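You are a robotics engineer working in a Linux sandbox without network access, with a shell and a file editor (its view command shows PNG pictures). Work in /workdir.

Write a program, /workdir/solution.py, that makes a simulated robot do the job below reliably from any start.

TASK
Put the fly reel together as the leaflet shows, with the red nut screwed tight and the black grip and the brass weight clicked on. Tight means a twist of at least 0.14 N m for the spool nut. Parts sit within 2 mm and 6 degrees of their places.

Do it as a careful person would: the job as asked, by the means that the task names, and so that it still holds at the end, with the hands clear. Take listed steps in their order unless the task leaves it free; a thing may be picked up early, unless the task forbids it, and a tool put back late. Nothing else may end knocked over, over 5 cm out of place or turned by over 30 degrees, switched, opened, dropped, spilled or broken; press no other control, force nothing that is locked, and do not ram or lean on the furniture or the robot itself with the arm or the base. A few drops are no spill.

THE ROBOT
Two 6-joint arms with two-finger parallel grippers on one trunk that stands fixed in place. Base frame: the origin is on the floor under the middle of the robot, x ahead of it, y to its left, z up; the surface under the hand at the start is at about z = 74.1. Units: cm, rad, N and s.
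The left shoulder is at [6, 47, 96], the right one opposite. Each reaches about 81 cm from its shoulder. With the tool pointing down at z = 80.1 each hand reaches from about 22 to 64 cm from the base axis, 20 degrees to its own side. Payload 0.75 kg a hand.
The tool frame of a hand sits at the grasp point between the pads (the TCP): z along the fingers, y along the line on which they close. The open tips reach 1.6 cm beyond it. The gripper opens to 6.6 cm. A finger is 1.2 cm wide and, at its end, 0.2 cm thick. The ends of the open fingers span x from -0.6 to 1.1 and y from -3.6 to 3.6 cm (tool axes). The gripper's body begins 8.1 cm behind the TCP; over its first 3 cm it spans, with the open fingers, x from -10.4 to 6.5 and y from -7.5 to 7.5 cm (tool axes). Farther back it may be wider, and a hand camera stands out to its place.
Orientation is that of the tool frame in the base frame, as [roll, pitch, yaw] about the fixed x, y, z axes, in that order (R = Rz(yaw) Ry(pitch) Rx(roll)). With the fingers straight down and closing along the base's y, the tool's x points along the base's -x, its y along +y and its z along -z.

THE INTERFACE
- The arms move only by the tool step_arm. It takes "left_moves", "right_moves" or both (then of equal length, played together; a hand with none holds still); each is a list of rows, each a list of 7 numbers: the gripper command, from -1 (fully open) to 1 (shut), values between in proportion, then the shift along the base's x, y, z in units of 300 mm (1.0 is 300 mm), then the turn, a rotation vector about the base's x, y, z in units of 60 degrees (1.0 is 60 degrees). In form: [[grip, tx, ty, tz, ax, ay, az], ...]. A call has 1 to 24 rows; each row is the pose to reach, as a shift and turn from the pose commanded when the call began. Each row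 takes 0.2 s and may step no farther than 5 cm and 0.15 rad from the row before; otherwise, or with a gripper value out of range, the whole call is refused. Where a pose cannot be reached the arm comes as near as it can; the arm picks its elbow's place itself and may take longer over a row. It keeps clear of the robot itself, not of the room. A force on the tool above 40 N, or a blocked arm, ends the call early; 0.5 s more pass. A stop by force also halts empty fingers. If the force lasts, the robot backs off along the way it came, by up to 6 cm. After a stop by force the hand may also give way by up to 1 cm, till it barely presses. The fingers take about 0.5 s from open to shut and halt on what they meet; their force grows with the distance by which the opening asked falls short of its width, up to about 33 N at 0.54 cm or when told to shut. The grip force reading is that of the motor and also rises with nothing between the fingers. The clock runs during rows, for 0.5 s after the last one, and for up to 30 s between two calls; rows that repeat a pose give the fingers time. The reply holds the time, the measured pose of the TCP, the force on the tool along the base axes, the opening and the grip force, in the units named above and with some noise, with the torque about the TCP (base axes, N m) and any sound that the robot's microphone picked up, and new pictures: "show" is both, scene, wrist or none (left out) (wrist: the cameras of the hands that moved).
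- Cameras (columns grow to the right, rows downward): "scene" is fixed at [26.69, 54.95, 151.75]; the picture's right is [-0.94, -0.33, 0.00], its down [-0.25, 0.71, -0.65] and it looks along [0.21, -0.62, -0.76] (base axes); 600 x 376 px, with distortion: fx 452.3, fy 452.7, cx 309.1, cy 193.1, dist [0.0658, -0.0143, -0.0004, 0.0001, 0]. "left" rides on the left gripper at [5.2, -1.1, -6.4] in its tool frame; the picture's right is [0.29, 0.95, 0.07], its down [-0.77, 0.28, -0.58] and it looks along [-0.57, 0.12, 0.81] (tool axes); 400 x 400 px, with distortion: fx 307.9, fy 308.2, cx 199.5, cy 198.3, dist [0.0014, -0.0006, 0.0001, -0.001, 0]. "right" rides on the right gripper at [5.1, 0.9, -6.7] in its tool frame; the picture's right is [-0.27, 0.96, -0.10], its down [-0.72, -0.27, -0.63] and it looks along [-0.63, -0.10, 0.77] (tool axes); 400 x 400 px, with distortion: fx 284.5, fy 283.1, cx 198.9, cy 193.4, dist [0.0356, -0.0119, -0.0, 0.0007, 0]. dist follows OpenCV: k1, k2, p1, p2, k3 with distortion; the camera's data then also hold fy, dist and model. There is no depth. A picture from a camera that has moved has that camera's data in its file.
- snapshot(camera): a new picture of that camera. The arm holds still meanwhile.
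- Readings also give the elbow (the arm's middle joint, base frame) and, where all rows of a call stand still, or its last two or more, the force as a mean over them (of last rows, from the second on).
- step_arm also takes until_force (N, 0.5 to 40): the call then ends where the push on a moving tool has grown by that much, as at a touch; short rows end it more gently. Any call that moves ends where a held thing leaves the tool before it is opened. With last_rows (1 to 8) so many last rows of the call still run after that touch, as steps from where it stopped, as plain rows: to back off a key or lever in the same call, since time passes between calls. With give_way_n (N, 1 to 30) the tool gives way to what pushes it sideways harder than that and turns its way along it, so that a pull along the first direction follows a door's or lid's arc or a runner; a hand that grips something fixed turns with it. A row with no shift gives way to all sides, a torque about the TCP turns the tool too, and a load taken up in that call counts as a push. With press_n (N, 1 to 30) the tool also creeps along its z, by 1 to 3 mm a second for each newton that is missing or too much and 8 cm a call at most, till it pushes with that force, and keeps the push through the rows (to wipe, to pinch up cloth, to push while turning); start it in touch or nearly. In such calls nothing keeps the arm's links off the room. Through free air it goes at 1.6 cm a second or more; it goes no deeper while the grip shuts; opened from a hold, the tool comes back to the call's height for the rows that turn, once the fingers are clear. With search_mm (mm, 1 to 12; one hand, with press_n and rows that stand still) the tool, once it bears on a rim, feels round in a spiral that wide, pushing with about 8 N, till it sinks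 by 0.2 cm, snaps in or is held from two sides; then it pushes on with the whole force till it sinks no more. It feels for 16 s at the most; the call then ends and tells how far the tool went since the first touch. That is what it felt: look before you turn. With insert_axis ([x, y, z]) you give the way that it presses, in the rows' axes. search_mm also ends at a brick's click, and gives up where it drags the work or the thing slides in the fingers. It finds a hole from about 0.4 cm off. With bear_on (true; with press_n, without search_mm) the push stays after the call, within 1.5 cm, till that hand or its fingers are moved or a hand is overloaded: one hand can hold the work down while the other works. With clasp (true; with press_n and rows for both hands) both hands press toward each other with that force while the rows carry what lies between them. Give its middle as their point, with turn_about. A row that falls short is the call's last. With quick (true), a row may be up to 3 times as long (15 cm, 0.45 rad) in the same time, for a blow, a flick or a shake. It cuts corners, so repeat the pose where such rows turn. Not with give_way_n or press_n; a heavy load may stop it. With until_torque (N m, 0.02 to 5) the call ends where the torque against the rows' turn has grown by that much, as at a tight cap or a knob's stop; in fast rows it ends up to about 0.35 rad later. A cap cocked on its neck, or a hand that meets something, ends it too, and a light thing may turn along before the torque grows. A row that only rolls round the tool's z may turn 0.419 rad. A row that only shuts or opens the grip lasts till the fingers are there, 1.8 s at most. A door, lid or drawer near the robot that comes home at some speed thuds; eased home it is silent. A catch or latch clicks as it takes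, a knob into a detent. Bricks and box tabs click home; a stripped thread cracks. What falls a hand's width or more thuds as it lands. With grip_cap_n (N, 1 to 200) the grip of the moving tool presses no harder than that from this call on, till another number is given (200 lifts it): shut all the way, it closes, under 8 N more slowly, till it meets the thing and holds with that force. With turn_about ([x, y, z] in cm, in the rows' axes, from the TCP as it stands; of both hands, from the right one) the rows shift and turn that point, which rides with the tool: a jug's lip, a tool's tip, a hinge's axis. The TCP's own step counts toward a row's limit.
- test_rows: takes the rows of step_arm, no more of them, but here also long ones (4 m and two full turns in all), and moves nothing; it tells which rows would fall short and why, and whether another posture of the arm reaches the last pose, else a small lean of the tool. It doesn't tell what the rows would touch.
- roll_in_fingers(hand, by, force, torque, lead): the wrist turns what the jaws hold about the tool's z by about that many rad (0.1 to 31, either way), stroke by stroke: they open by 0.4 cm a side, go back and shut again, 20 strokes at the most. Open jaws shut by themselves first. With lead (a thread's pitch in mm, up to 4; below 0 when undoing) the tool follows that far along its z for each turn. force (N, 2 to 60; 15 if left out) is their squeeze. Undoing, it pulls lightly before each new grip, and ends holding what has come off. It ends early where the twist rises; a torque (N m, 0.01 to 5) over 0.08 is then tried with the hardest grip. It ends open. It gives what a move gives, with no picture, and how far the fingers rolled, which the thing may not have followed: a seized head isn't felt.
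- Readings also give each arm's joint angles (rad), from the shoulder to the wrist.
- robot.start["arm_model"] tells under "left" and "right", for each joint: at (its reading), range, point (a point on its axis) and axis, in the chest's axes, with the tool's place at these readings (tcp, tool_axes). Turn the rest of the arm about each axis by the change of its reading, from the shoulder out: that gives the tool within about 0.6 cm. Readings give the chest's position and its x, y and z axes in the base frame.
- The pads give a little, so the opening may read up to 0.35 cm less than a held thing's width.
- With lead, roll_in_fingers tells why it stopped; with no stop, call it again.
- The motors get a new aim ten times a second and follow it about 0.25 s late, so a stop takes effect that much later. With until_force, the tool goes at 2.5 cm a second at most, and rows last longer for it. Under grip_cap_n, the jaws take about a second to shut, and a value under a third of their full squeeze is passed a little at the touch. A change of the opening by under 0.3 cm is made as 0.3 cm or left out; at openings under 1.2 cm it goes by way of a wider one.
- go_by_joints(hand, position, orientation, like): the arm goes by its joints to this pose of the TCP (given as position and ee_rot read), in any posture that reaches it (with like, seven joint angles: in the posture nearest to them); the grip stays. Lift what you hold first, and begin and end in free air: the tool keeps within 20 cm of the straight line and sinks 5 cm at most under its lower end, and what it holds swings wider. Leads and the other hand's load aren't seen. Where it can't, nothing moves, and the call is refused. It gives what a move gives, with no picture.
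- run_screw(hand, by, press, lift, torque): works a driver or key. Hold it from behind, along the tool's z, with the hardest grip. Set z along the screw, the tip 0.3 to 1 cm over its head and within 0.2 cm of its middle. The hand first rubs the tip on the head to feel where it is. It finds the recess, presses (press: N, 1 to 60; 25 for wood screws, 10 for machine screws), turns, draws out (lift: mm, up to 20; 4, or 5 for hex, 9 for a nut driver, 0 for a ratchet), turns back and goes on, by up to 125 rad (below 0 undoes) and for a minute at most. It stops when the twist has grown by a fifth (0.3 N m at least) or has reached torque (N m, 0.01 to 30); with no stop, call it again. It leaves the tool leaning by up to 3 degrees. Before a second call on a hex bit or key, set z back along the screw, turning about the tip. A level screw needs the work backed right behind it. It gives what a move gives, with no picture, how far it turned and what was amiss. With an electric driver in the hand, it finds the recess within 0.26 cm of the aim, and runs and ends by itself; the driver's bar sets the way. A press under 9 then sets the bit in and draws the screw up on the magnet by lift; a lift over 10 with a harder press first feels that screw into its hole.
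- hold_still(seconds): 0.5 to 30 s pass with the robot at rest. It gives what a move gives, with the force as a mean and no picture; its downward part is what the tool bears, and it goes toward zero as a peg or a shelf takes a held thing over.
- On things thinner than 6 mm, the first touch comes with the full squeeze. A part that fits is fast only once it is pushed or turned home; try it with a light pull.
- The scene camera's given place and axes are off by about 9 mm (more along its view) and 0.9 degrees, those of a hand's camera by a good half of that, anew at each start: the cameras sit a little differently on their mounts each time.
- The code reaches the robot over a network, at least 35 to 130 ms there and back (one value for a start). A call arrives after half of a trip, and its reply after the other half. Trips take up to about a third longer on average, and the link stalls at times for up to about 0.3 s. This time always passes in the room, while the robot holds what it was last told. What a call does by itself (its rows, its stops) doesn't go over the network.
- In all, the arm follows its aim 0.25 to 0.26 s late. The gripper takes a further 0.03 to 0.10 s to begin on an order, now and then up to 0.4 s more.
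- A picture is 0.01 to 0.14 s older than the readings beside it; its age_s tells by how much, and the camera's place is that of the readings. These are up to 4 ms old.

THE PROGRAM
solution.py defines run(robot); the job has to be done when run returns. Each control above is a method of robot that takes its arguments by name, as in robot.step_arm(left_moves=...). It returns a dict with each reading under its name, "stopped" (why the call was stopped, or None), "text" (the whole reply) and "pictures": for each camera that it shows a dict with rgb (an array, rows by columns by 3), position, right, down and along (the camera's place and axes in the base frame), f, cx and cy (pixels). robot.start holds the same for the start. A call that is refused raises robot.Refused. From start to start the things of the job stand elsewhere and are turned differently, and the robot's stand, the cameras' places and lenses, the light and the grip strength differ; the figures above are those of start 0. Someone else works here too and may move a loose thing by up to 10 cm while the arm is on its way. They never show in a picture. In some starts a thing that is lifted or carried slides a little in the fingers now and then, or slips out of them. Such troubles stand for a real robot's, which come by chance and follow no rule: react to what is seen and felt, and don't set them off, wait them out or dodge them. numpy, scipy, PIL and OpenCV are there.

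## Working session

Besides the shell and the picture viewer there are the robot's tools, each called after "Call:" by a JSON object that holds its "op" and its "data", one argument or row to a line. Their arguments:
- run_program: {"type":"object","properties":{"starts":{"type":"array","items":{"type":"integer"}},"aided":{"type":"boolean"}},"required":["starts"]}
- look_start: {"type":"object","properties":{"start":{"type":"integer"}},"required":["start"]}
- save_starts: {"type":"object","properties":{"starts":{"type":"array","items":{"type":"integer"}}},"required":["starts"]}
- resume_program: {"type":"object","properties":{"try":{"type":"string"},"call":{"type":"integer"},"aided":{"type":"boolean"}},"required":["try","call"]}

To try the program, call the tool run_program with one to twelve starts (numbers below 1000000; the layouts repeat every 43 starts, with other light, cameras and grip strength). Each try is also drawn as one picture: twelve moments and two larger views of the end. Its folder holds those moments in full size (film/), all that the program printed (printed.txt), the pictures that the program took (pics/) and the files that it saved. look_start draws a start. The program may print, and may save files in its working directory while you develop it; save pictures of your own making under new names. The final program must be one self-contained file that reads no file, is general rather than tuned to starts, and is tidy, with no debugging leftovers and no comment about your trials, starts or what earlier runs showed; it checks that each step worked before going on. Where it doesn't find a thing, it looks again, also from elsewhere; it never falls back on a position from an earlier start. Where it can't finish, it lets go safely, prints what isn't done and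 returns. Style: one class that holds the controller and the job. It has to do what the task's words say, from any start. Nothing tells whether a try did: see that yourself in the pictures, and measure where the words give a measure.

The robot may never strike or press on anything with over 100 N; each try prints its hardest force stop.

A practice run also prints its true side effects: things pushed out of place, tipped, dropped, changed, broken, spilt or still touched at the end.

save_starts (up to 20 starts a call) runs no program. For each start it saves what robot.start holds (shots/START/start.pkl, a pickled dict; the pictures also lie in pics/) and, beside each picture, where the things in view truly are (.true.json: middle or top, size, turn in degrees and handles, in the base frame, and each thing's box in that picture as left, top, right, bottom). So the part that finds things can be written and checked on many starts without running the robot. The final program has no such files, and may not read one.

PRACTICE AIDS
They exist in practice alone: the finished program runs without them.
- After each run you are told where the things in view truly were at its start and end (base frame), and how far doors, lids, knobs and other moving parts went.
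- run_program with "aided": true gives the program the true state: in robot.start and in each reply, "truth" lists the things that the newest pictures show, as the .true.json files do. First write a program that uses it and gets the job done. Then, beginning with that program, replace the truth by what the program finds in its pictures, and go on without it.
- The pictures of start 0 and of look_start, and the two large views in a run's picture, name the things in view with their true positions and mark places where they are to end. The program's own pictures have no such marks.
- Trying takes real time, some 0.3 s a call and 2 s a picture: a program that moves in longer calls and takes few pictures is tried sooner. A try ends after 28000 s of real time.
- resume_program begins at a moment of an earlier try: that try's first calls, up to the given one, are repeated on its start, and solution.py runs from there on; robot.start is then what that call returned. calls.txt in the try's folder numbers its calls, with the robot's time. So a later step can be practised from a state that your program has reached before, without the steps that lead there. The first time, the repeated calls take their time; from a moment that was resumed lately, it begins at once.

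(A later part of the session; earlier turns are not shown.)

```bash
cd /workdir && cat src/30_motion.py src/40_seeing.py
```

```text
class ReelJob:
    """The controller of both arms, what it knows of the table, and the steps of the job.

    A step that goes wrong raises RuntimeError and is then tried afresh.
    """

    def __init__(self, robot):
        self.robot, self.reply = robot, robot.start
        self.arm, self.errors, self.mount, self.aim = {}, {}, {}, {}
        for hand in HANDS:
            picture = robot.start["pictures"][hand]
            camera = pose(np.transpose([picture[axis] for axis in ("right", "down", "along")]), picture["position"])
            self.arm[hand], self.errors[hand] = read_arm(robot.start, hand), 0 * ERROR_SIZES
            self.mount[hand] = inv(read_tool(robot.start, hand)) @ camera
        self.jaws = dict.fromkeys(HANDS, WIDE)
        self.level = 74.4                  # height of the mat, until it is measured
        self.shapes = dict(SHAPES)
        self.places = {"trunk": shift()}   # poses of the things that are not in a hand
        self.held = {}                     # hand: name of a part and its pose in the tool's axes
        self.built = []                    # the parts that are on their pegs
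        self.mistaken = []                 # name and spot, where a close look did not show that part
        self.snapped = False               # whether the part in work was heard to click on
        self.sightings, self.misfit = [], 0.0
        self.setbacks, self.dice = 0, np.random.default_rng(0)

    # ------------------------------------------------------------ moving

    def read(self, hand):
        return joint_angles(self.arm[hand], read_tool(self.reply, hand))

    def joints(self, hand):
        read = self.read(hand)
        return read + misreading(self.arm[hand], read, self.errors[hand])

    def tool(self, hand):
        return tool_pose(self.arm[hand], self.joints(hand))

    def settle(self, hand):
        """Command the pose that the arm stands at, so that the rows' origin is known."""
        read = self.read(hand)
        aim = self.aim[hand] = tool_pose(self.arm[hand], read - trailing(self.arm[hand], read, 0))
        try:
            self.reply = self.robot.go_by_joints(
                hand=hand, position=aim[:3, 3].tolist(), like=list(self.reply[hand + "_joint angles"]),
                orientation=Rotation.from_matrix(aim[:3, :3]).as_euler("xyz").tolist())
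        except self.robot.Refused:
            self.aim[hand] = read_tool(self.reply, hand)

    def send(self, hand, aims, show="none"):
        """Play commanded poses as rows of step_arm."""
        poses = [self.aim[hand]]
        for aim in aims:
            poses += list(between(poses[-1], aim, steps_for(poses[-1], aim, 4.5, 0.145)))
        for first in range(1, len(poses), 21):
            origin, batch = poses[first - 1], poses[first:first + 21]
            rows = [[1 - 2 * self.jaws[hand] / WIDE, *(aim - origin)[:3, 3] / 30,
                     *spin_of(aim[:3, :3] @ origin[:3, :3].T) * 3 / np.pi] for aim in batch]
            self.reply = self.robot.step_arm(**{hand + "_moves": np.array(rows).tolist()},
                                             show=show if first + 21 >= len(poses) else "none")
            self.snapped |= "snap" in self.reply["text"]
            self.aim[hand] = batch[-1]
            if self.reply["stopped"] or "short by" in self.reply["text"]:
                why = self.reply["stopped"] or "it fell short"
                self.settle(hand)
                raise RuntimeError(f"the {hand} arm stopped ({why})")

    def follow(self, hand, path, push=0.0, rest=0, show="none"):
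        """Go through true joint angles, allowing for friction, and bear down with a force if asked."""
        arm, errors, path = self.arm[hand], self.errors[hand], np.array(path)
        if not np.isfinite(path).all():
            raise RuntimeError(f"the {hand} arm does not reach that far")
        read = path - misreading(arm, path - misreading(arm, path, errors), errors)
        way = np.clip(np.diff(np.vstack([self.read(hand), read]), axis=0) / 0.002, -1, 1)
        if push:
            way[:, 1:3] = 1, 0
        aims = list(tool_pose(arm, read - trailing(arm, read, way) + push * yielding(arm, read[-1])))
        self.send(hand, aims + aims[-1:] * (rest + (show != "none")), show)

    def line(self, hand, goal, stride=0.7, **how):
        start = self.tool(hand)
        self.follow(hand, joint_angles(self.arm[hand], between(start, goal, steps_for(start, goal, stride))), **how)

    def set_jaws(self, hand, opening, show="none"):
        self.jaws[hand] = min(opening, WIDE)
        self.send(hand, [self.aim[hand]] * 2, show)
        return self.reply[hand + "_grip_width"]

    def gaps(self, points, but=()):
        """How far points are from the nearest thing; until the leaflet is found, all that lies far ahead counts."""
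        gaps = [distance_to(self.shapes[name], carry(inv(place), points))
                for name, place in self.places.items() if name not in but]
        if "leaflet" not in self.places:
            front, rise = max(self.places.get("frame", shift())[0, 3] + 7, 46), points[..., 2] - self.level
            gaps.append(np.maximum((front - points[..., 0]) * np.cos(SLOPE) + rise * np.sin(SLOPE), rise - 27))
        return np.min(gaps, axis=0)

    def room(self, hand, tools, opening=WIDE, but=()):
        """For each tool pose, the gaps around the balls that stand for the hand and for what it holds."""
        finger = np.array(FINGER_BALLS) + (0, opening / 2, 0, 0)
        balls = [*finger, *finger * (1, -1, 1, 1), *HAND_BALLS, (*point(self.mount[hand], z=-2), 2.2)]
        if hand in self.held:
            name, grasp = self.held[hand]
            radius = SHAPES[name]["radius"]
            rim = about(2, np.arange(8) * np.pi / 4) @ (0.75 * radius, 0, 0.2 * radius)
            balls += [(*spot, 0.4 * radius) for spot in carry(grasp, rim) if name not in but]
        balls = np.array(balls)
        q = joint_angles(self.arm[hand], tools)
        read = tool_pose(self.arm[hand], q - misreading(self.arm[hand], q, self.errors[hand]))
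        guard = distance_to(TRUNK_GUARD, carry(read, balls[:, :3]))
        return np.fmin(self.gaps(carry(tools, balls[:, :3]), but), guard) - balls[:, 3]

    def travel(self, hand, goal, show="none"):
        """Swing to a pose by the joints, drawing the arm in as far as the things in between require."""
        other = HANDS[hand == "left"]
        if goal is not PARKED[hand] and norm((self.tool(other) - PARKED[other])[:3, 3]) > 8:
            self.travel(other, PARKED[other])
        arm = self.arm[hand]
        ends = np.array([self.joints(hand), joint_angles(arm, goal)])
        if not np.isfinite(ends).all():
            raise RuntimeError(f"the {hand} arm does not reach that far")
        inward = (joint_angles(arm, PARKED[hand]) - ends) * (0, 1, 1, 1, 1, 0)
        ways = []
        for shares in itertools.product((0, 0.12, 0.3, 0.6, 1), repeat=2):
            stops = np.array([ends[0], *ends + inward * np.c_[list(shares)], ends[1]])
            tools = tool_pose(arm, stops)
            counts = [max(steps_for(tools[i], tools[i + 1], 3), int(np.abs(stops[i + 1] - stops[i]).max() / 0.12))
                      for i in range(3)]
            path = np.vstack([np.linspace(stops[i], stops[i + 1], counts[i] + 1)[1:]
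                              for i in range(3) if i == 1 or shares[i // 2]])
            gap = self.room(hand, tool_pose(arm, path), self.reply[hand + "_grip_width"]).min()
            ways.append((len(path) - 60 * min(gap, 2), path))
        self.follow(hand, min(ways, key=lambda way: way[0])[1], show=show)

    def lower(self, hand, goal, stride):
        """Go straight down to a pose in steps; gives how far above it something holds the tool up, or zero."""
        height = (self.tool(hand) - goal)[2, 3]
        for step in np.linspace(height, 0, int(abs(height) / stride) + 2)[1:]:
            self.line(hand, shift(z=step) @ goal, 0.6 * stride)
            height = (self.tool(hand) - goal)[2, 3]
            DEBUG('lower', step, (self.tool(hand) - shift(z=step) @ goal)[:3, 3], self.reply[hand + "_contact_force"])
            if height > step + (0.25 if self.reply[hand + "_contact_force"][2] > 5.5 else 0.4):
                return height
        return 0.0

    def press(self, hand, name, goal, most):
        """Push a part down towards a tool pose, harder whenever it stalls, until it clicks on or sits firmly."""
        force = 7.0
        for _ in range(40):
            height = (self.tool(hand) - goal)[2, 3]
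            if height < 0.15 and name not in CLICK_ON:
                most = min(most, force + 4)
            if force > most or height < -0.7 or self.snapped:
                break
            self.line(hand, shift(z=height) @ goal, push=force, rest=1)
            DEBUG('press', force, (self.tool(hand) - goal)[:3, 3], self.reply[hand + "_contact_force"])
            force += 4 * (height - (self.tool(hand) - goal)[2, 3] < 0.2)

    def reaches(self, spot):
        """How far a point is from each shoulder, seen from above."""
        return np.array([norm((spot - self.arm[hand]["shoulder"])[..., :2], axis=-1) for hand in HANDS])

    # ------------------------------------------------------------ seeing

    def shot(self, hand):
        """The hand's picture in the last reply, made ready for edge work."""
        picture = self.reply["pictures"][hand]
        return dict(picture, **prepared(picture["rgb"]), dist=[float(term) for term in picture["dist"]], hand=hand,
                    read=self.read(hand), width=self.reply[hand + "_grip_width"], held=self.held.get(hand))

    def lens(self, hand, errors):
        """The camera in the tool's axes; what is left of its error turns about the fingertips."""
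        return shift(z=TIPS) @ nudge(errors[14:]) @ shift(z=-TIPS) @ self.mount[hand]

    def view(self, shot):
        """A shot with the camera's pose as now known, the fingers masked, and the things that may hide others."""
        hand, arm, errors = shot["hand"], self.arm[shot["hand"]], self.errors[shot["hand"]]
        tool = tool_pose(arm, shot["read"] + misreading(arm, shot["read"], errors))
        clear = np.pad(np.ones(np.subtract(shot["field"].shape, 6), np.uint8), 3)
        for side in -1, 1:
            corners = np.add(FINGER_CORNERS, (0, shot["width"] / 2, 0)) * (1, side, 1)
            pixels = project(shot, carry(inv(self.mount[hand]), corners)).astype(np.int32)
            cv2.fillConvexPoly(clear, cv2.convexHull(pixels), 0)
        around = [(SHAPES[name], place) for name, place in self.places.items() if "solid" in self.shapes[name]]
        if shot["held"]:
            around.append((SHAPES[shot["held"][0]], tool @ shot["held"][1]))
        return dict(shot, camera=tool @ self.lens(hand, errors), clear=clear > 0, field=shot["field"] * clear,
                    around=around)

    def fit_mount(self, hand, shots):
        """Find how the camera sits on the hand from the edges of the open fingers."""
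        fingers, faceted = (dict(lines=[np.add(edge, (0, WIDE / 2, 0)) * (1, side, 1) for edge in edges for side in (-1, 1)])
                            for edges in (FINGER_EDGES, FINGER_EDGES + FINGER_FACETS))
        clear = np.pad(np.ones(np.subtract(shots[0]["field"].shape, 6), bool), 3)
        views = [dict(shot, camera=self.mount[hand], clear=clear, around=()) for shot in shots]
        steady = dict(views[0], field=clear * np.mean([edge_field(shot["image"], 2, 2.2) for shot in shots], axis=0))
        axes = self.mount[hand][:3, :3]
        aside = grid(spread(1.1, 0.06), spread(1.1, 0.06), [0]) @ axes.T
        tool = best_of(slide(faceted, shift(*depth * axes[:, 2]), [steady], aside) for depth in spread(3, 0.1))[1]
        self.mount[hand] = inv(refine(fingers, tool, views, [1] * 3 + [0.002] * 3)) @ self.mount[hand]

    def calibrate(self):
        """Fit both arms' errors so that all sightings of the frame agree for as long as it stayed in one place."""
        hands, stays, read, seen, doubt = (np.array([shot[key] for shot in self.sightings])
                                           for key in ("hand", "stay", "read", "seen", "doubt"))
        mean = (stays[:, None] == stays) / doubt ** 2
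        mean /= mean.sum(1, keepdims=True)
        first = np.unique(stays, return_index=True)[1]

        def places(scaled):
            out = np.zeros_like(seen)
            for hand, errors in zip(HANDS, scaled.reshape(2, -1) * ERROR_SIZES):
                own, arm = hands == hand, self.arm[hand]
                tools = tool_pose(arm, read[own] + misreading(arm, read[own], errors))
                out[own] = tools @ self.lens(hand, errors) @ seen[own]
            return out

        def misses(scaled):
            found = places(scaled)
            phase = 12 * heading(found[:, :, 0])
            facts = np.c_[point(found), 6 * found[:, :2, 2], 0.6 * np.cos(phase), 0.6 * np.sin(phase)]
            off = np.r_[((facts - mean @ facts) / doubt[:, None]).ravel(), (mean[first] @ found[:, :2, 2] / slants).ravel()]
            return np.r_[off / (1 + (off / 3) ** 2) ** 0.3, scaled]

        start = np.ravel([self.errors[hand] / ERROR_SIZES for hand in HANDS])
        slants = np.c_[[0.002 if self.even(spot, 5.5) else 0.015 for spot in point(places(start)[first])]]
        fit = least_squares(misses, start, max_nfev=12)
        return fit.cost, dict(zip(HANDS, fit.x.reshape(2, -1) * ERROR_SIZES))

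    def sight(self, shot):
        """Measure the frame in one shot and calibrate on it; where that fits badly, the frame was moved."""
        shape, view = SHAPES["frame"], self.view(shot)
        score, place = match(shape, greenest([view], self.level), [view], 2.4, 2.4, 0.1, turn=True)
        share, seen = trace(view, shape, place)[3], inv(view["camera"]) @ place
        if score < 0.52 or share < 0.5:
            DEBUG('frame not seen', score, share)
            return
        stay = self.sightings[-1]["stay"] if self.sightings else 0
        doubt = (0.02 + norm(point(seen)) ** 2 / 40000) / share ** 2
        self.sightings.append(dict(shot, stay=stay, seen=seen, doubt=doubt, score=score))
        misfit, errors = self.calibrate()
        DEBUG('frame', shot["hand"], stay, score, share, misfit - self.misfit, point(place - self.places["frame"]))
        if misfit > self.misfit + 25 and norm(point(place - self.places["frame"])) > 0.8:
            self.sightings[-1]["stay"] += 1
            misfit, errors = self.calibrate()
        self.misfit, self.errors = misfit, errors
        self.places["frame"] = self.view(shot)["camera"] @ seen
        self.level = self.places["frame"][2, 3]

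    def review(self):
        """Measure each sighting again, starting from the best one of its stay, and calibrate anew."""
        for shot in self.sightings:
            best = best_of((other["score"] - 3 * other["doubt"], other)
                           for other in self.sightings if other["stay"] == shot["stay"])[1]
            view, guess = self.view(shot), self.view(best)["camera"] @ best["seen"]
            shot["seen"] = inv(view["camera"]) @ match(SHAPES["frame"], guess, [view], 0.3, 0.4, 0.1)[1]
        self.misfit, self.errors = self.calibrate()
        views = [self.view(shot) for shot in self.sightings[-4:] if shot["stay"] == self.sightings[-1]["stay"]]
        guess = views[-1]["camera"] @ views[-1]["seen"]
        self.places["frame"] = match(SHAPES["frame"], guess, views, 0.2, 0.1, turn=True)[1]
        self.level = self.places["frame"][2, 3]

    def vantages(self, hand, target, distance):
        """Reachable tool poses with room that show a point in the part of the picture that the fingers leave free."""
        yaw, lean = grid(spread(3, 0.25), spread(0.6, 0.15)).T
        tools = pose(hand_turn(yaw, lean), target) @ shift(*-point(self.mount[hand], 0, -0.22 * distance, distance))
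        q, rays = joint_angles(self.arm[hand], tools), point(tools @ self.mount[hand]) - target
        good = (leeway(self.arm[hand], q) > 0.05) & (self.room(hand, tools).min(-1) > 2.5)
        good &= (tools[:, 2, 3] > self.level + 8.5) & (rays[:, 2] > 0.5 * distance)
        good &= target[0] + rays[:, 0] / rays[:, 2] * (TRUNK_TOP - target[2]) > TRUNK_FRONT + 1
        return dict(tool=tools[good], q=q[good], yaw=yaw[good], lean=lean[good], ray=rays[good] / distance)

    def look_from(self, hand, vantages, costs):
        if not len(costs):
            raise RuntimeError(f"the {hand} hand has no place to look from")
        self.jaws[hand] = WIDE
        self.travel(hand, vantages["tool"][self.jittered(costs).argmin()], "wrist")
        return self.shot(hand)

    def look_at(self, target, count=2, distance=17):
        """Close shots of a point from different sides, by the hand that is better placed."""
        options = {hand: self.vantages(hand, target, distance) for hand in HANDS}
        hand = min(HANDS, key=lambda hand: norm(point(self.tool(hand)) - target) - 2 * min(len(options[hand]["q"]), 25))
        vantages, shots = options[hand], []
        costs = 2 * (1 - vantages["ray"][:, 2])
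        for _ in range(count):
            shots.append(self.look_from(hand, vantages, costs + 0.3 * norm(vantages["q"] - self.joints(hand), axis=1)))
            ray = (point(self.tool(hand) @ self.mount[hand]) - target) / distance
            costs = costs + 4 * beyond(0.6, norm(vantages["ray"] - ray, axis=1))
        return shots

    def jittered(self, costs):
        """Costs with some chance added after a setback, so that the next try goes another way."""
        return costs + 0.4 * self.setbacks * self.dice.random(np.shape(costs))

    def inside_mat(self, spots):
        """How far points lie within the mat's edge."""
        return ((13, 27) - np.abs(carry(inv(self.places["mat"]), spots)[..., :2])).min(-1)

    def even(self, spot, radius):
        """Whether a thing of some radius lies level at a spot, not across the mat's edge."""
        return "mat" in self.places and not -radius < self.inside_mat(spot)[0] < radius / 3

    def find_leaflet(self, views):
        """Place the leaflet on the leaning plane that holds most of the marks seen above the table."""
        marks = print_marks(views) - (0, 0, self.level)
        marks = marks[(marks[:, 2] > 2.5) & (marks[:, 2] < 28) & (np.abs(marks[:, 0] - 70) < 30)]
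        planes = []
        for turn in about(2, spread(0.7, 0.02)) @ about(1, SLOPE):
            depth, side = (marks @ turn)[:, :2].T
            for far in np.arange(25, 90, 0.4):
                on = np.abs(depth - far) < 0.6
                planes.append((on.sum(), (turn, far, side[on])))
        count, (turn, far, side) = best_of(planes)
        DEBUG('leaflet', count, len(marks))
        if count >= 25:
            low, high = np.percentile(side, (2, 98))
            slack = max(42 - (high - low), 2)
            self.shapes["leaflet"] = dict(boxes=[((0, low - slack, 0), (10, high + slack, 30))])
            self.places["leaflet"] = pose(turn, (*turn[:2, 0] * far / np.cos(SLOPE) ** 2, self.level))

    def find_board(self, name, field, views):
        """Place the mat or the washer rest where a map's edges best follow its rectangle."""
        shape = SHAPES[name]
        points, tangents = outline(shape, np.array([0, 0, 200.0]), CELL)
        score, spot, yaw = max((*peaks(echo(field, points @ about(2, -yaw), tangents @ about(2, -yaw), 0.3), 1)[0], yaw)
                               for yaw in np.arange(-1, 1, 0.04))
        DEBUG(name, score)
        self.places[name] = refine(shape, pose(about(2, yaw), (*spot, self.level)), views,
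                                   (0.5, 0.5, 0.01, 0.001, 0.001, 0.05), reaches=(8, 5, 3))

    def examine(self, name, foot, views, reach, depth):
        """Try a part in each attitude near a point, in the best views of it; gives agreement and pose."""
        shape, fits = SHAPES[name], []
        views = sorted(views, key=lambda view: norm(point(view["camera"]) - foot) ** 2 / (view["camera"][2, 3] - foot[2]))
        views = list(itertools.islice((view for view in views if trace(view, shape, shift(*foot))[3] > 0.6), 4))
        for rarity, guess in attitudes(shape, foot) if views else ():
            score, place = match(shape, guess, views, reach, depth, turn=True)
            if place[2, 2] < -0.7:  # on its head, a part shows its bore
                score += 0.5 * slide(dict(rings=[(0, 0, shape["bore"], 0)]), place, views)[0]
            fits.append((score - rarity - off_colour(name, place, views) - 0.12 / len(views) ** 2, place))
        return best_of(fits)

    def detect(self, name, views, maps):
        """Look for a part all over the table, in top views at several heights; gives its pose, or None."""
        top, spots = {"spool": 2.3, "grip": 1.0}.get(name, SHAPES[name]["height"]), []
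        near = carry(self.places["mat"], SHAPES["mat"]["lines"])[..., 0].min()
        for z in (z for z in maps if -0.7 < z - top < 1.9):
            for score, spot in peaks(likeness(name, *maps[z]), 100):
                column = np.c_[[spot] * 2, self.level + np.array([0.1, 1.4])]
                score -= 0.5 * beyond(2, self.gaps(column, but=("mat", "rest", "trunk")).min())
                score -= min(0.05 * beyond(near + 1, spot[0]), 0.3) + 0.5 * beyond(18, spot[0])
                score -= 0.1 * beyond(np.abs(spot), (68, 44)).sum()
                score -= 0.25 * sum(other == name and norm(wrong[:2] - spot) < 2 for other, wrong in self.mistaken)
                if name == "grip":  # the trough between the rest's rails is as dark as the grip
                    score -= beyond(0.4, distance_to(SHAPES["rest"], carry(inv(self.places["rest"]), column))[1])
                spots.append((score, np.r_[spot, self.level + max(z - top, 0)]))
        spots.sort(key=lambda entry: -entry[0])
        fits = [(score, *self.examine(name, spot, views, 0.5, 0.4)) for score, spot in spots[:8]
                if score > spots[0][0] - 0.2]
        DEBUG(name, [np.r_[f[:2], middle(SHAPES[name], f[2]), f[2][2, 2]].round(2).tolist() for f in sorted(fits, key=lambda f: -f[0] - f[1])[:3] if f[2] is not None])
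        DEBUG(keep=(spots, fits))
        return best_of((rough + fine, place) for rough, fine, place in fits)[1]

    def scan(self):
        """Shots of the whole table from above."""
        shots = []
        for hand, side in zip(HANDS, (1, -1)):
            for x, y in (24, 34), (39, 34), (54, 34), (54, 19), (54, 4), (39, 4), (24, 4), (24, 19), (39, 19):
                vantages = self.vantages(hand, np.array([x, side * y, self.level]), 30)
                costs = np.abs(vantages["yaw"]) + 3 * np.abs(vantages["lean"] - (x - 69) / 100)
                shots.append(self.look_from(hand, vantages, costs))
        return shots

    def take_stock(self, shots):
        """Find the furniture and all loose parts in the shots of a scan."""
        loose = [name for name in ("spool", "gear", "washer", "nut", "bearing", "weight", "grip") if name not in self.built]
        self.places = {name: place for name, place in self.places.items() if name not in loose}
        views = [self.view(shot) for shot in shots]
        maps = {z: top_view(views, self.level + z) for z in (0.3, 1.1, 2.1)}
        self.find_leaflet(views)
        for name in "mat", "rest":
            self.find_board(name, maps[0.3][1], views)
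        for name in loose:
            place = self.detect(name, [self.view(shot) for shot in shots], maps)
            if place is not None:
                self.places[name] = place
                DEBUG(check=(name, place))

    def seat(self, name, above=0.0):
        """A part's pose on its peg."""
        base, x, _, home = PEGS[name]
        return self.places[base] @ shift(x, 0, home + above)

    def note(self, name, place):
        """Keep a thing's new pose; what is already put together moves as one."""
        reel = ["frame", *self.built]
        moved = shift(*point(place - self.places.get(name, place)))
        self.places.update({other: moved @ self.places[other] for other in reel if name in reel}, **{name: place})
        self.places.update({other: self.seat(other) for other in self.built if PEGS[other][0] == "spool"})

    def track(self, name, shots, reach=0.8, turn=False):
        """Measure a thing anew near its known pose, a small one at its known height; gives the difference."""
        shape, known, views = SHAPES[name], self.places[name], [self.view(shot) for shot in shots]
        score, place = match(shape, known, views, reach, 0.3 * (shape["radius"] > 4), 0.005, turn)
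        DEBUG('track', name, score, [round(trace(v, shape, place)[3], 2) for v in views], middle(shape, place - known), check=(name, place))
        if score < SEEN:
            raise RuntimeError(f"the {name} is not where it was")
        self.note(name, pins_told_apart(place, views) if turn and name == "spool" else place)
        return middle(shape, place - known)

    def locate(self, name):
        """Look closely at a loose part; where it is not, search the table again."""
        shape = SHAPES[name]
        for _ in range(3):
            if name not in self.places:
                self.take_stock(self.scan())
            if name not in self.places:
                break
            known = self.places[name]
            shots = self.look_at(middle(shape, known), 2 + lying(known), 16 + shape["radius"])
            views = [self.view(shot) for shot in shots]
            score, place = self.examine(name, underside(shape, known), views, 1.2, 0.5)
            DEBUG('locate', name, score, check=(name, place))
            if score > SEEN:
                self.places[name] = pins_told_apart(place, views) if name == "spool" else place
                return
            self.mistaken.append((name, middle(shape, self.places.pop(name))))
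        raise RuntimeError(f"the {name} is nowhere to be seen")

    def find_reel(self):
        """Look at the reel as far as it is built; where it is not, search the table for it."""
        name = "spool" if "spool" in self.built else "frame"
        try:
            self.track(name, self.look_at(point(self.places[name]), 2, 22), 2.5, turn=True)
        except RuntimeError:
            views, height = [self.view(shot) for shot in self.scan()], self.places[name][2, 3]
            spot = point(greenest(views, height))
            if name == "spool":
                spot[:2] = peaks(likeness(name, *top_view(views, height + 2.3)), 1)[0][1]
            self.note(name, pose(self.places[name][:3, :3], spot))
            self.track(name, self.look_at(spot, 2, 22), 2.5, turn=True)

    def gauge(self, name):
        """Look at a part's peg; gives how far above its seat the part is there, or None if it is not on it."""
        shape, (base, _, tip, home) = SHAPES[name], PEGS[name]
        shots = self.look_at(point(self.seat(name, shape["height"])), 2, 16 + shape["radius"])
        self.places[name], loose = self.seat(name), self.places.get(name)
        try:
            self.track(base, shots, turn=base == "spool")
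        finally:
            del self.places[name]
        views = [self.view(shot) for shot in shots]
        starts = self.seat(name) @ pose(about(2, np.arange(0, 0.5, 0.131) if name == "spool" else [0]))
        rough, aside = suited(views, shape, self.seat(name)), grid(spread(0.1, 0.1), spread(0.1, 0.1), [0])
        place = best_of(slide(shape, start @ shift(z=z), rough, aside)
                        for start in starts for z in np.arange(0, tip - home, 0.2))[1]
        score, place = match(shape, place, views, 0.1, 0.2, 0.05, turn=name == "spool")
        off = point(inv(self.seat(name)) @ place)
        DEBUG('gauge', name, score, off, np.degrees(place[:2, 2]), off_colour(name, place, views), check=(name, place))
        if score - off_colour(name, place, views) < SEEN or norm(off[:2]) > 0.35:
            if loose is not None:
                self.places[name] = loose
            return None
        self.places[name] = place
        return off[2]
```

```bash
cd /workdir && cat src/50_handling.py
```

```text
    # ------------------------------------------------------------ planning

    def awkwardness(self, hand, tools, opening, name):
        """What it costs to take or leave a part at tool poses: little leeway, little room, much lean."""
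        arm, costs = self.arm[hand], np.full(tools.shape[:-2], np.inf)
        free = np.min([leeway(arm, joint_angles(arm, at))
                       for at in (tools, tools @ shift(z=-6), shift(z=8) @ tools)], axis=0)
        slant = np.arccos(np.clip(-tools[..., 2, 2], -1, 1))
        good = (free > 0.06) & (slant < 0.8)
        gaps = self.room(hand, tools[good], opening, but=("mat", name))
        body = self.room(hand, tools[good], opening, but=set(self.places) - {"trunk", "leaflet"} | {name}).min(-1)
        costs[good] = (4 * beyond(0.35, free[good]) + 1.5 * slant[good] + (beyond(1, gaps) ** 2).sum(-1)
                       + 30 * beyond(0, gaps.min(-1)) + beyond(1.5, body) ** 2)
        return costs

    def plan(self, name, foot, tilt=0.0, leans=spread(0.77, 0.11), facing=None):
        """The cheapest way to bring a loose part onto a point with its axis at a tilt: cost, hand and two tool poses."""
        shape, place, plans = SHAPES[name], self.places[name], []
        axis, circle = place[:3, 2], np.arange(-12, 12) * np.pi / 12
        yaw, lean = grid(heading(axis) + np.array([0, np.pi]) if lying(place) else circle, leans).T
        now = np.arctan2(axis[0] * np.cos(yaw) + axis[1] * np.sin(yaw), axis[2])
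        hold = point(place, z=shape["hold"] if axis[2] > -0.7 else shape["height"] - shape["hold"])
        takes = pose(hand_turn(yaw, lean + tilt - now), hold) @ inv(PINCH)
        spins = np.zeros((1, 24)) + circle + (0 if facing is None else facing - heading(place[:, 0]))
        leaves = pose(hand_turn(yaw[:, None] + spins, lean[:, None]), foot + (0, 0, half_height(shape, np.cos(tilt))))
        leaves = leaves @ pose(np.eye(3), -middle(shape, inv(takes) @ place))[:, None]
        costs = 0.05 * np.abs(wrap(spins)) + 0 * yaw[:, None] + (facing is not None) * np.abs(circle) ** 0.5
        if name == "spool":
            costs += 2 * (takes[:, None, :3, 1] @ place[:3, 0]) ** 4
        for hand in HANDS:
            total = costs + self.jittered(self.awkwardness(hand, takes, shape["width"] + 2, name))[:, None]
            rows = np.isfinite(total[:, 0])
            total[rows] += self.awkwardness(hand, leaves[rows], shape["width"] + 1.2, name)
            take, leave = np.unravel_index(total.argmin(), total.shape)
            plans.append((total[take, leave], hand, takes[take], leaves[take, leave]))
        return min(plans, key=lambda plan: plan[0])

    def upright_hand(self, name, spot, opening):
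        """The handiest hand and tool pose to pinch a part at a point from straight above."""
        tools = pose(hand_turn(spread(3, 0.25), 0), spot) @ inv(PINCH)
        costs = np.array([self.awkwardness(hand, tools, opening, name)
                          + 0.3 * norm(np.nan_to_num(joint_angles(self.arm[hand], tools)) - self.joints(hand), axis=1)
                          for hand in HANDS])
        side, best = np.unravel_index(self.jittered(costs).argmin(), costs.shape)
        return HANDS[side], tools[best]

    def free_spots(self, name, start):
        """Points on the mat for a thing that is now at the start, with their costs; the start itself comes last."""
        spots = np.vstack([carry(self.places["mat"], grid(spread(11, 1), spread(25, 1), [0])), start])
        radius, reaches = SHAPES[name]["radius"], self.reaches(spots)
        main = reaches.min(0) if name == "frame" else reaches[self.reaches(point(self.places["frame"])).argmin()]
        other = reaches.max(0) if name == "frame" else reaches[reaches[:, -1].argmin()]
        gaps = self.gaps(spots + (0, 0, 0.15), but=("mat", name)) - radius
        costs = (beyond(main, 53) + 0.2 * beyond(other, 55) + beyond(other, 66) + beyond(29, spots[:, 0])
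                 + beyond(4, gaps) ** 2 + 30 * beyond(2.2, gaps) + beyond(3 + radius / 2, self.inside_mat(spots)) ** 2
                 + 0.05 * norm(spots - start, axis=1))
        return spots, costs

    def plan_move(self, name):
        """A way to set a loose thing down where it is easier to reach, and nearer to upright."""
        spots, costs = self.free_spots(name, point(self.places[name]))
        costs[-1], plans = np.inf, []
        facing = heading(self.places[name][:, 0]) if name == "frame" else None
        tilts = [0] if self.places[name][2, 2] > 0.7 else [0, np.pi / 2, -np.pi / 2, np.pi]
        for _ in range(4):
            best = costs.argmin()
            for tilt in tilts:
                cost, *way = self.plan(name, spots[best], tilt, facing=facing)
                plans.append((cost + costs[best] + 4 * abs(tilt), *way))
            costs[norm(spots - spots[best], axis=1) < 4] = np.inf
        return min(plans, key=lambda plan: plan[0])

    # ------------------------------------------------------------ handling

    def grasp(self, hand, name):
        """Shut the jaws on a part, which centres it between them."""
        shape, width = SHAPES[name], self.set_jaws(hand, 0)
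        DEBUG('grasp', name, width, self.reply[hand + "_gripper_force"])
        if abs(width - shape["width"]) > 0.35:
            raise RuntimeError(f"the fingers missed the {name}")
        grasp = inv(self.tool(hand)) @ self.places.pop(name)
        hold = point(grasp, z=shape["hold"])
        self.held[hand] = name, shift(y=-hold[1]) @ aligned(grasp, grasp[:3, 2], grasp[:3, 2] * (1, 0, 1), hold)

    def pick(self, hand, name, tool):
        """Close in on a loose part along the fingers, measuring it on the way, and lift it."""
        self.jaws[hand] = SHAPES[name]["width"] + 2
        self.travel(hand, tool @ shift(z=-6), "wrist")
        shots = []
        for back in 2.5, 0:
            shots.append(self.shot(hand))
            tool = shift(*self.track(name, shots)) @ tool
            self.line(hand, tool @ shift(z=-back), show="wrist")
        tool = shift(*self.track(name, [shots[-1], self.shot(hand)], 0.3)) @ tool
        for _ in range(2):
            if norm(point(tool - self.tool(hand))) > 0.13:
                self.line(hand, tool)
        DEBUG('pick', point(self.tool(hand) - tool))
        self.grasp(hand, name)
        self.line(hand, shift(z=4) @ self.tool(hand), 1.0)

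    def inspect(self, hand):
        """Measure in the last picture how the held part sits in the fingers, where it may have slid."""
        (name, grasp), tool = self.held[hand], self.tool(hand)
        shape, axes = SHAPES[name], tool[:3, :3]
        views = suited([self.view(self.shot(hand))], shape, tool @ grasp)
        if not self.holds(hand):
            raise RuntimeError(f"the {name} has slipped")
        offsets, hold = grid(spread(0.7, 0.05), [0], spread(0.5, 0.1)) @ axes.T, point(tool @ grasp, z=shape["hold"])
        swung = turned(tool @ grasp, spin(np.outer(spread(0.2, 0.1), axes[:, 1])), hold)
        starts = [tool @ grasp, best_of(slide(shape, start, views, offsets) for start in swung)[1]]
        stayed, slid = (slide(shape, refine(shape, start, views, (0.2, 0.03, 0.1, 0.01, 0.05, 0.05), axes), views)
                        for start in starts)
        score, place = slid if slid[0] > stayed[0] + 0.08 else stayed
        DEBUG('inspect', name, stayed[0], slid[0], point(inv(tool) @ place - grasp), np.degrees((inv(tool) @ place - grasp)[:3, 2]), check=(name, place))
        if score > SEEN:
            self.held[hand] = name, inv(tool) @ place

    def holding_at(self, hand, goal):
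        """The nearest tool pose that has the held part's foot and axis on those of a pose."""
        tool, grasp = self.tool(hand), self.held[hand][1]
        part = tool @ grasp
        return shift(*point(goal - part)) @ aligned(tool, part[:3, 2], goal[:3, 2], point(part))

    def withdraw(self, hand):
        """Draw the fingers back the way they point."""
        self.line(hand, self.tool(hand) @ shift(z=-6), 1.0)

    def release(self, hand):
        """Ease off and open the jaws just enough to leave the held part where it is."""
        name, grasp = self.held.pop(hand)
        self.line(hand, self.tool(hand))
        self.places[name] = self.tool(hand) @ grasp
        self.set_jaws(hand, SHAPES[name]["width"] + 1.3)

    def set_down(self, hand, tool):
        """Carry the held part to a tool pose on the table and leave it there."""
        self.travel(hand, shift(z=4) @ tool, "wrist")
        name, planned = self.held[hand]
        self.inspect(hand)
        if (tool @ planned)[2, 2] > 0.7:
            tool = self.holding_at(hand, shift(*point(tool @ planned)))
        self.line(hand, shift(z=0.8) @ tool)
        self.lower(hand, shift(z=-1.2) @ tool, 0.22)
        self.release(hand)
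        self.withdraw(hand)

    def put_aside(self, hand):
        """Set the held part down on a free spot nearby, turned as it is."""
        name, grasp = self.held[hand]
        self.line(hand, shift(z=beyond(self.level + 8, point(self.tool(hand) @ grasp)[2])) @ self.tool(hand))
        foot = underside(SHAPES[name], self.tool(hand) @ grasp)
        spots, costs = self.free_spots(name, np.r_[foot[:2], self.level])
        tools = pose(np.eye(3), spots - foot) @ self.tool(hand)
        costs += self.awkwardness(hand, tools, SHAPES[name]["width"] + 1.3, name)
        self.set_down(hand, tools[self.jittered(costs).argmin()])

    def holds(self, hand):
        """Whether the jaws still stand about as wide as the part that they took."""
        width = self.reply[hand + "_grip_width"]
        return hand in self.held and abs(width - SHAPES[self.held[hand][0]]["width"]) < 0.5

    def on_peg(self, hand):
        """Whether the held part has its peg in it."""
        name, grasp = self.held[hand]
        if name == "frame":
            return False
        off = point(inv(self.seat(name)) @ self.tool(hand) @ grasp)
        return norm(off[:2]) < 0.5 and off[2] < PEGS[name][2] - PEGS[name][3] + 0.1

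    def move(self, name):
        cost, hand, take, leave = self.plan_move(name)
        DEBUG('move', name, cost, hand, point(take), take[:3, 2], point(leave), leave[:3, 2])
        if cost > 60:
            raise RuntimeError(f"no hand can get at the {name}")
        self.pick(hand, name, take)
        self.set_down(hand, leave)

    def fetch(self, name):
        """Bring a loose part to just above its peg, by way of the mat if need be; gives the hand that holds it."""
        base, _, tip, home = PEGS[name]
        leans = spread(0.66, 0.11) if name in ("washer", "gear", "spool") else [0]
        facing = heading(self.places["frame"][:, 0]) if name == "spool" else None
        for moves in range(5):
            self.locate(name)
            cost, hand, take, leave = self.plan(name, point(self.seat(name, 0.5)), 0, leans, facing)
            DEBUG('plan', name, cost, hand, point(take), take[:3, 2], point(leave), leave[:3, 2])
            if cost < 12 + 10 * moves:
                break
            self.move(name)
        else:
            raise RuntimeError(f"no hand can bring the {name} to its place")
        above = shift(z=tip - home + 2.5) @ leave
        if name == "spool":  # once in the hand, it hides the frame from the camera
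            self.travel(hand, above, "wrist")
            self.track(base, [self.shot(hand)])
        self.pick(hand, name, take)
        self.travel(hand, above, "wrist")
        return hand

    def line_up(self, hand):
        """From the last picture and a nearer one, centre the held part just above the tip of its peg."""
        name = self.held[hand][0]
        base, _, tip, home = PEGS[name]
        for gap, show in (0.9, "wrist"), (0.35, "none"):
            self.inspect(hand)
            if name != "spool":
                self.track(base, [self.shot(hand)])
            self.line(hand, self.holding_at(hand, self.seat(name, tip - home + gap)), show=show)

    def thread(self, hand, until):
        """Slide the held part down its peg to a height above its seat, circling a little where it catches."""
        name = self.held[hand][0]
        _, _, tip, home = PEGS[name]
        for _ in range(3):
            self.line_up(hand)
            goal = self.holding_at(hand, self.seat(name, until))
            for radius in 0.12, 0.2, 0.28, 0:
                height = self.lower(hand, goal, 0.3)
                if not height:
                    return
                steps = np.arange(1, 21)
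                sizes = radius * np.minimum(np.minimum(steps / 5, (20 - steps) / 4), 1)
                offsets = np.c_[sizes * np.cos(steps), sizes * np.sin(steps), np.linspace(height - 0.2, height - 0.4, 20)]
                self.follow(hand, joint_angles(self.arm[hand], pose(np.eye(3), offsets) @ goal))
            self.line(hand, shift(z=tip - home - until + 2) @ goal, show="wrist")
        raise RuntimeError(f"the {name} does not go onto its peg")

    def push_home(self, name, height):
        """Press on top of a part that is on its peg, with the fingertips astride the spindle or shut."""
        opening = 1.1 if name == "bearing" else 0
        top = point(self.seat(name, SHAPES[name]["height"]))
        hand, tool = self.upright_hand(name, top + (0, 0, TIPS - PINCH[2, 3]), opening + 1)
        self.jaws[hand] = 2.5 * opening
        self.travel(hand, shift(z=height + 5) @ tool)
        self.line(hand, shift(z=height + 1) @ tool, show="wrist")
        self.track(PEGS[name][0], [self.shot(hand)])
        tool = shift(*point(self.seat(name, SHAPES[name]["height"])) - top) @ tool
        self.line(hand, shift(z=height + 0.5) @ tool)
        self.set_jaws(hand, opening)
        self.lower(hand, shift(z=-0.3) @ tool, 0.25)
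        self.press(hand, name, tool, 35 if self.setbacks else 31)
        self.line(hand, shift(z=0.4) @ self.tool(hand))
        self.set_jaws(hand, 2.5 * opening)
        self.withdraw(hand)

    def twist(self, hand, angle, push=0.0, show="none"):
        """Turn the hand clockwise about the spindle; gives the torque against that."""
        angles = np.linspace(0, -angle, int(abs(angle) / 0.14) + 2)[1:]
        tool, axis = self.tool(hand), point(self.seat("nut"))
        if hand in self.held:
            tool = self.holding_at(hand, shift(*axis[:2], point(tool @ self.held[hand][1])[2]))
        self.follow(hand, joint_angles(self.arm[hand], turned(tool, about(2, angles), axis)), push, 2 * bool(push), show)
        DEBUG('twist', angle, self.joints(hand)[5], point(self.tool(hand)), self.reply[hand + "_contact_force"], self.reply[hand + "_moment"])
        return self.reply[hand + "_moment"][2]

    def stroke(self, hand):
        """Turn the held nut as far as the wrist goes; tells whether it came tight on the way."""
        self.twist(hand, 0, 7)
        while self.joints(hand)[5] < 2.1:
            torques = [self.twist(hand, 0.55, 7)]
            if torques[0] > 0.14:
                torques += [self.twist(hand, 0.04, push) for push in (6, 6, 6, 9, 9, 9)]
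                if sorted(torques)[-2] > TIGHT:
                    return True
        return False

    def caught(self, hand):
        """Whether a light pull on the held nut takes the reel along."""
        self.line(hand, self.tool(hand), show="wrist")
        self.track("spool", [self.shot(hand)], turn=True)
        start, places = self.tool(hand), dict(self.places)
        try:
            self.line(hand, shift(z=0.9) @ start, show="wrist")
            self.note("spool", shift(*point(self.tool(hand) - start) / 2) @ places["spool"])
            return self.track("spool", [self.shot(hand)])[2] > -0.05
        finally:
            self.places = places
            self.line(hand, start, 0.2)

    def start_nut(self, hand):
        """Set the held nut on the spindle's end and turn it until the thread has taken it."""
        for _ in range(4):
            self.twist(hand, -2.6 - self.joints(hand)[5], show="wrist")
            self.line_up(hand)
            self.lower(hand, self.holding_at(hand, self.seat("nut")), 0.2)
            self.stroke(hand)
            if self.caught(hand):
                return
            self.line(hand, shift(z=2) @ self.tool(hand))
        raise RuntimeError("the thread does not take the nut")

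    def tighten(self, hand):
        """Run the nut down its thread, stroke by stroke, until it is tight; the open fingers are around it."""
        for _ in range(14):
            self.line(hand, shift(z=0.5) @ self.tool(hand))
            self.twist(hand, -2.6 - self.joints(hand)[5], show="wrist")
            self.track("spool", [self.shot(hand)], turn=True)
            height = np.clip(point(inv(self.seat("nut")) @ self.places["nut"])[2], 0, 0.6)
            self.places["nut"] = shift(*point(self.seat("nut", height)))
            yaw = heading(-self.tool(hand)[:, 0])
            self.line(hand, pose(hand_turn(yaw, 0), point(self.places["nut"], z=SHAPES["nut"]["hold"])) @ inv(PINCH))
            self.grasp(hand, "nut")
            tight = self.stroke(hand)
            self.release(hand)
            if tight:
                return
        raise RuntimeError("the nut does not come tight")
```

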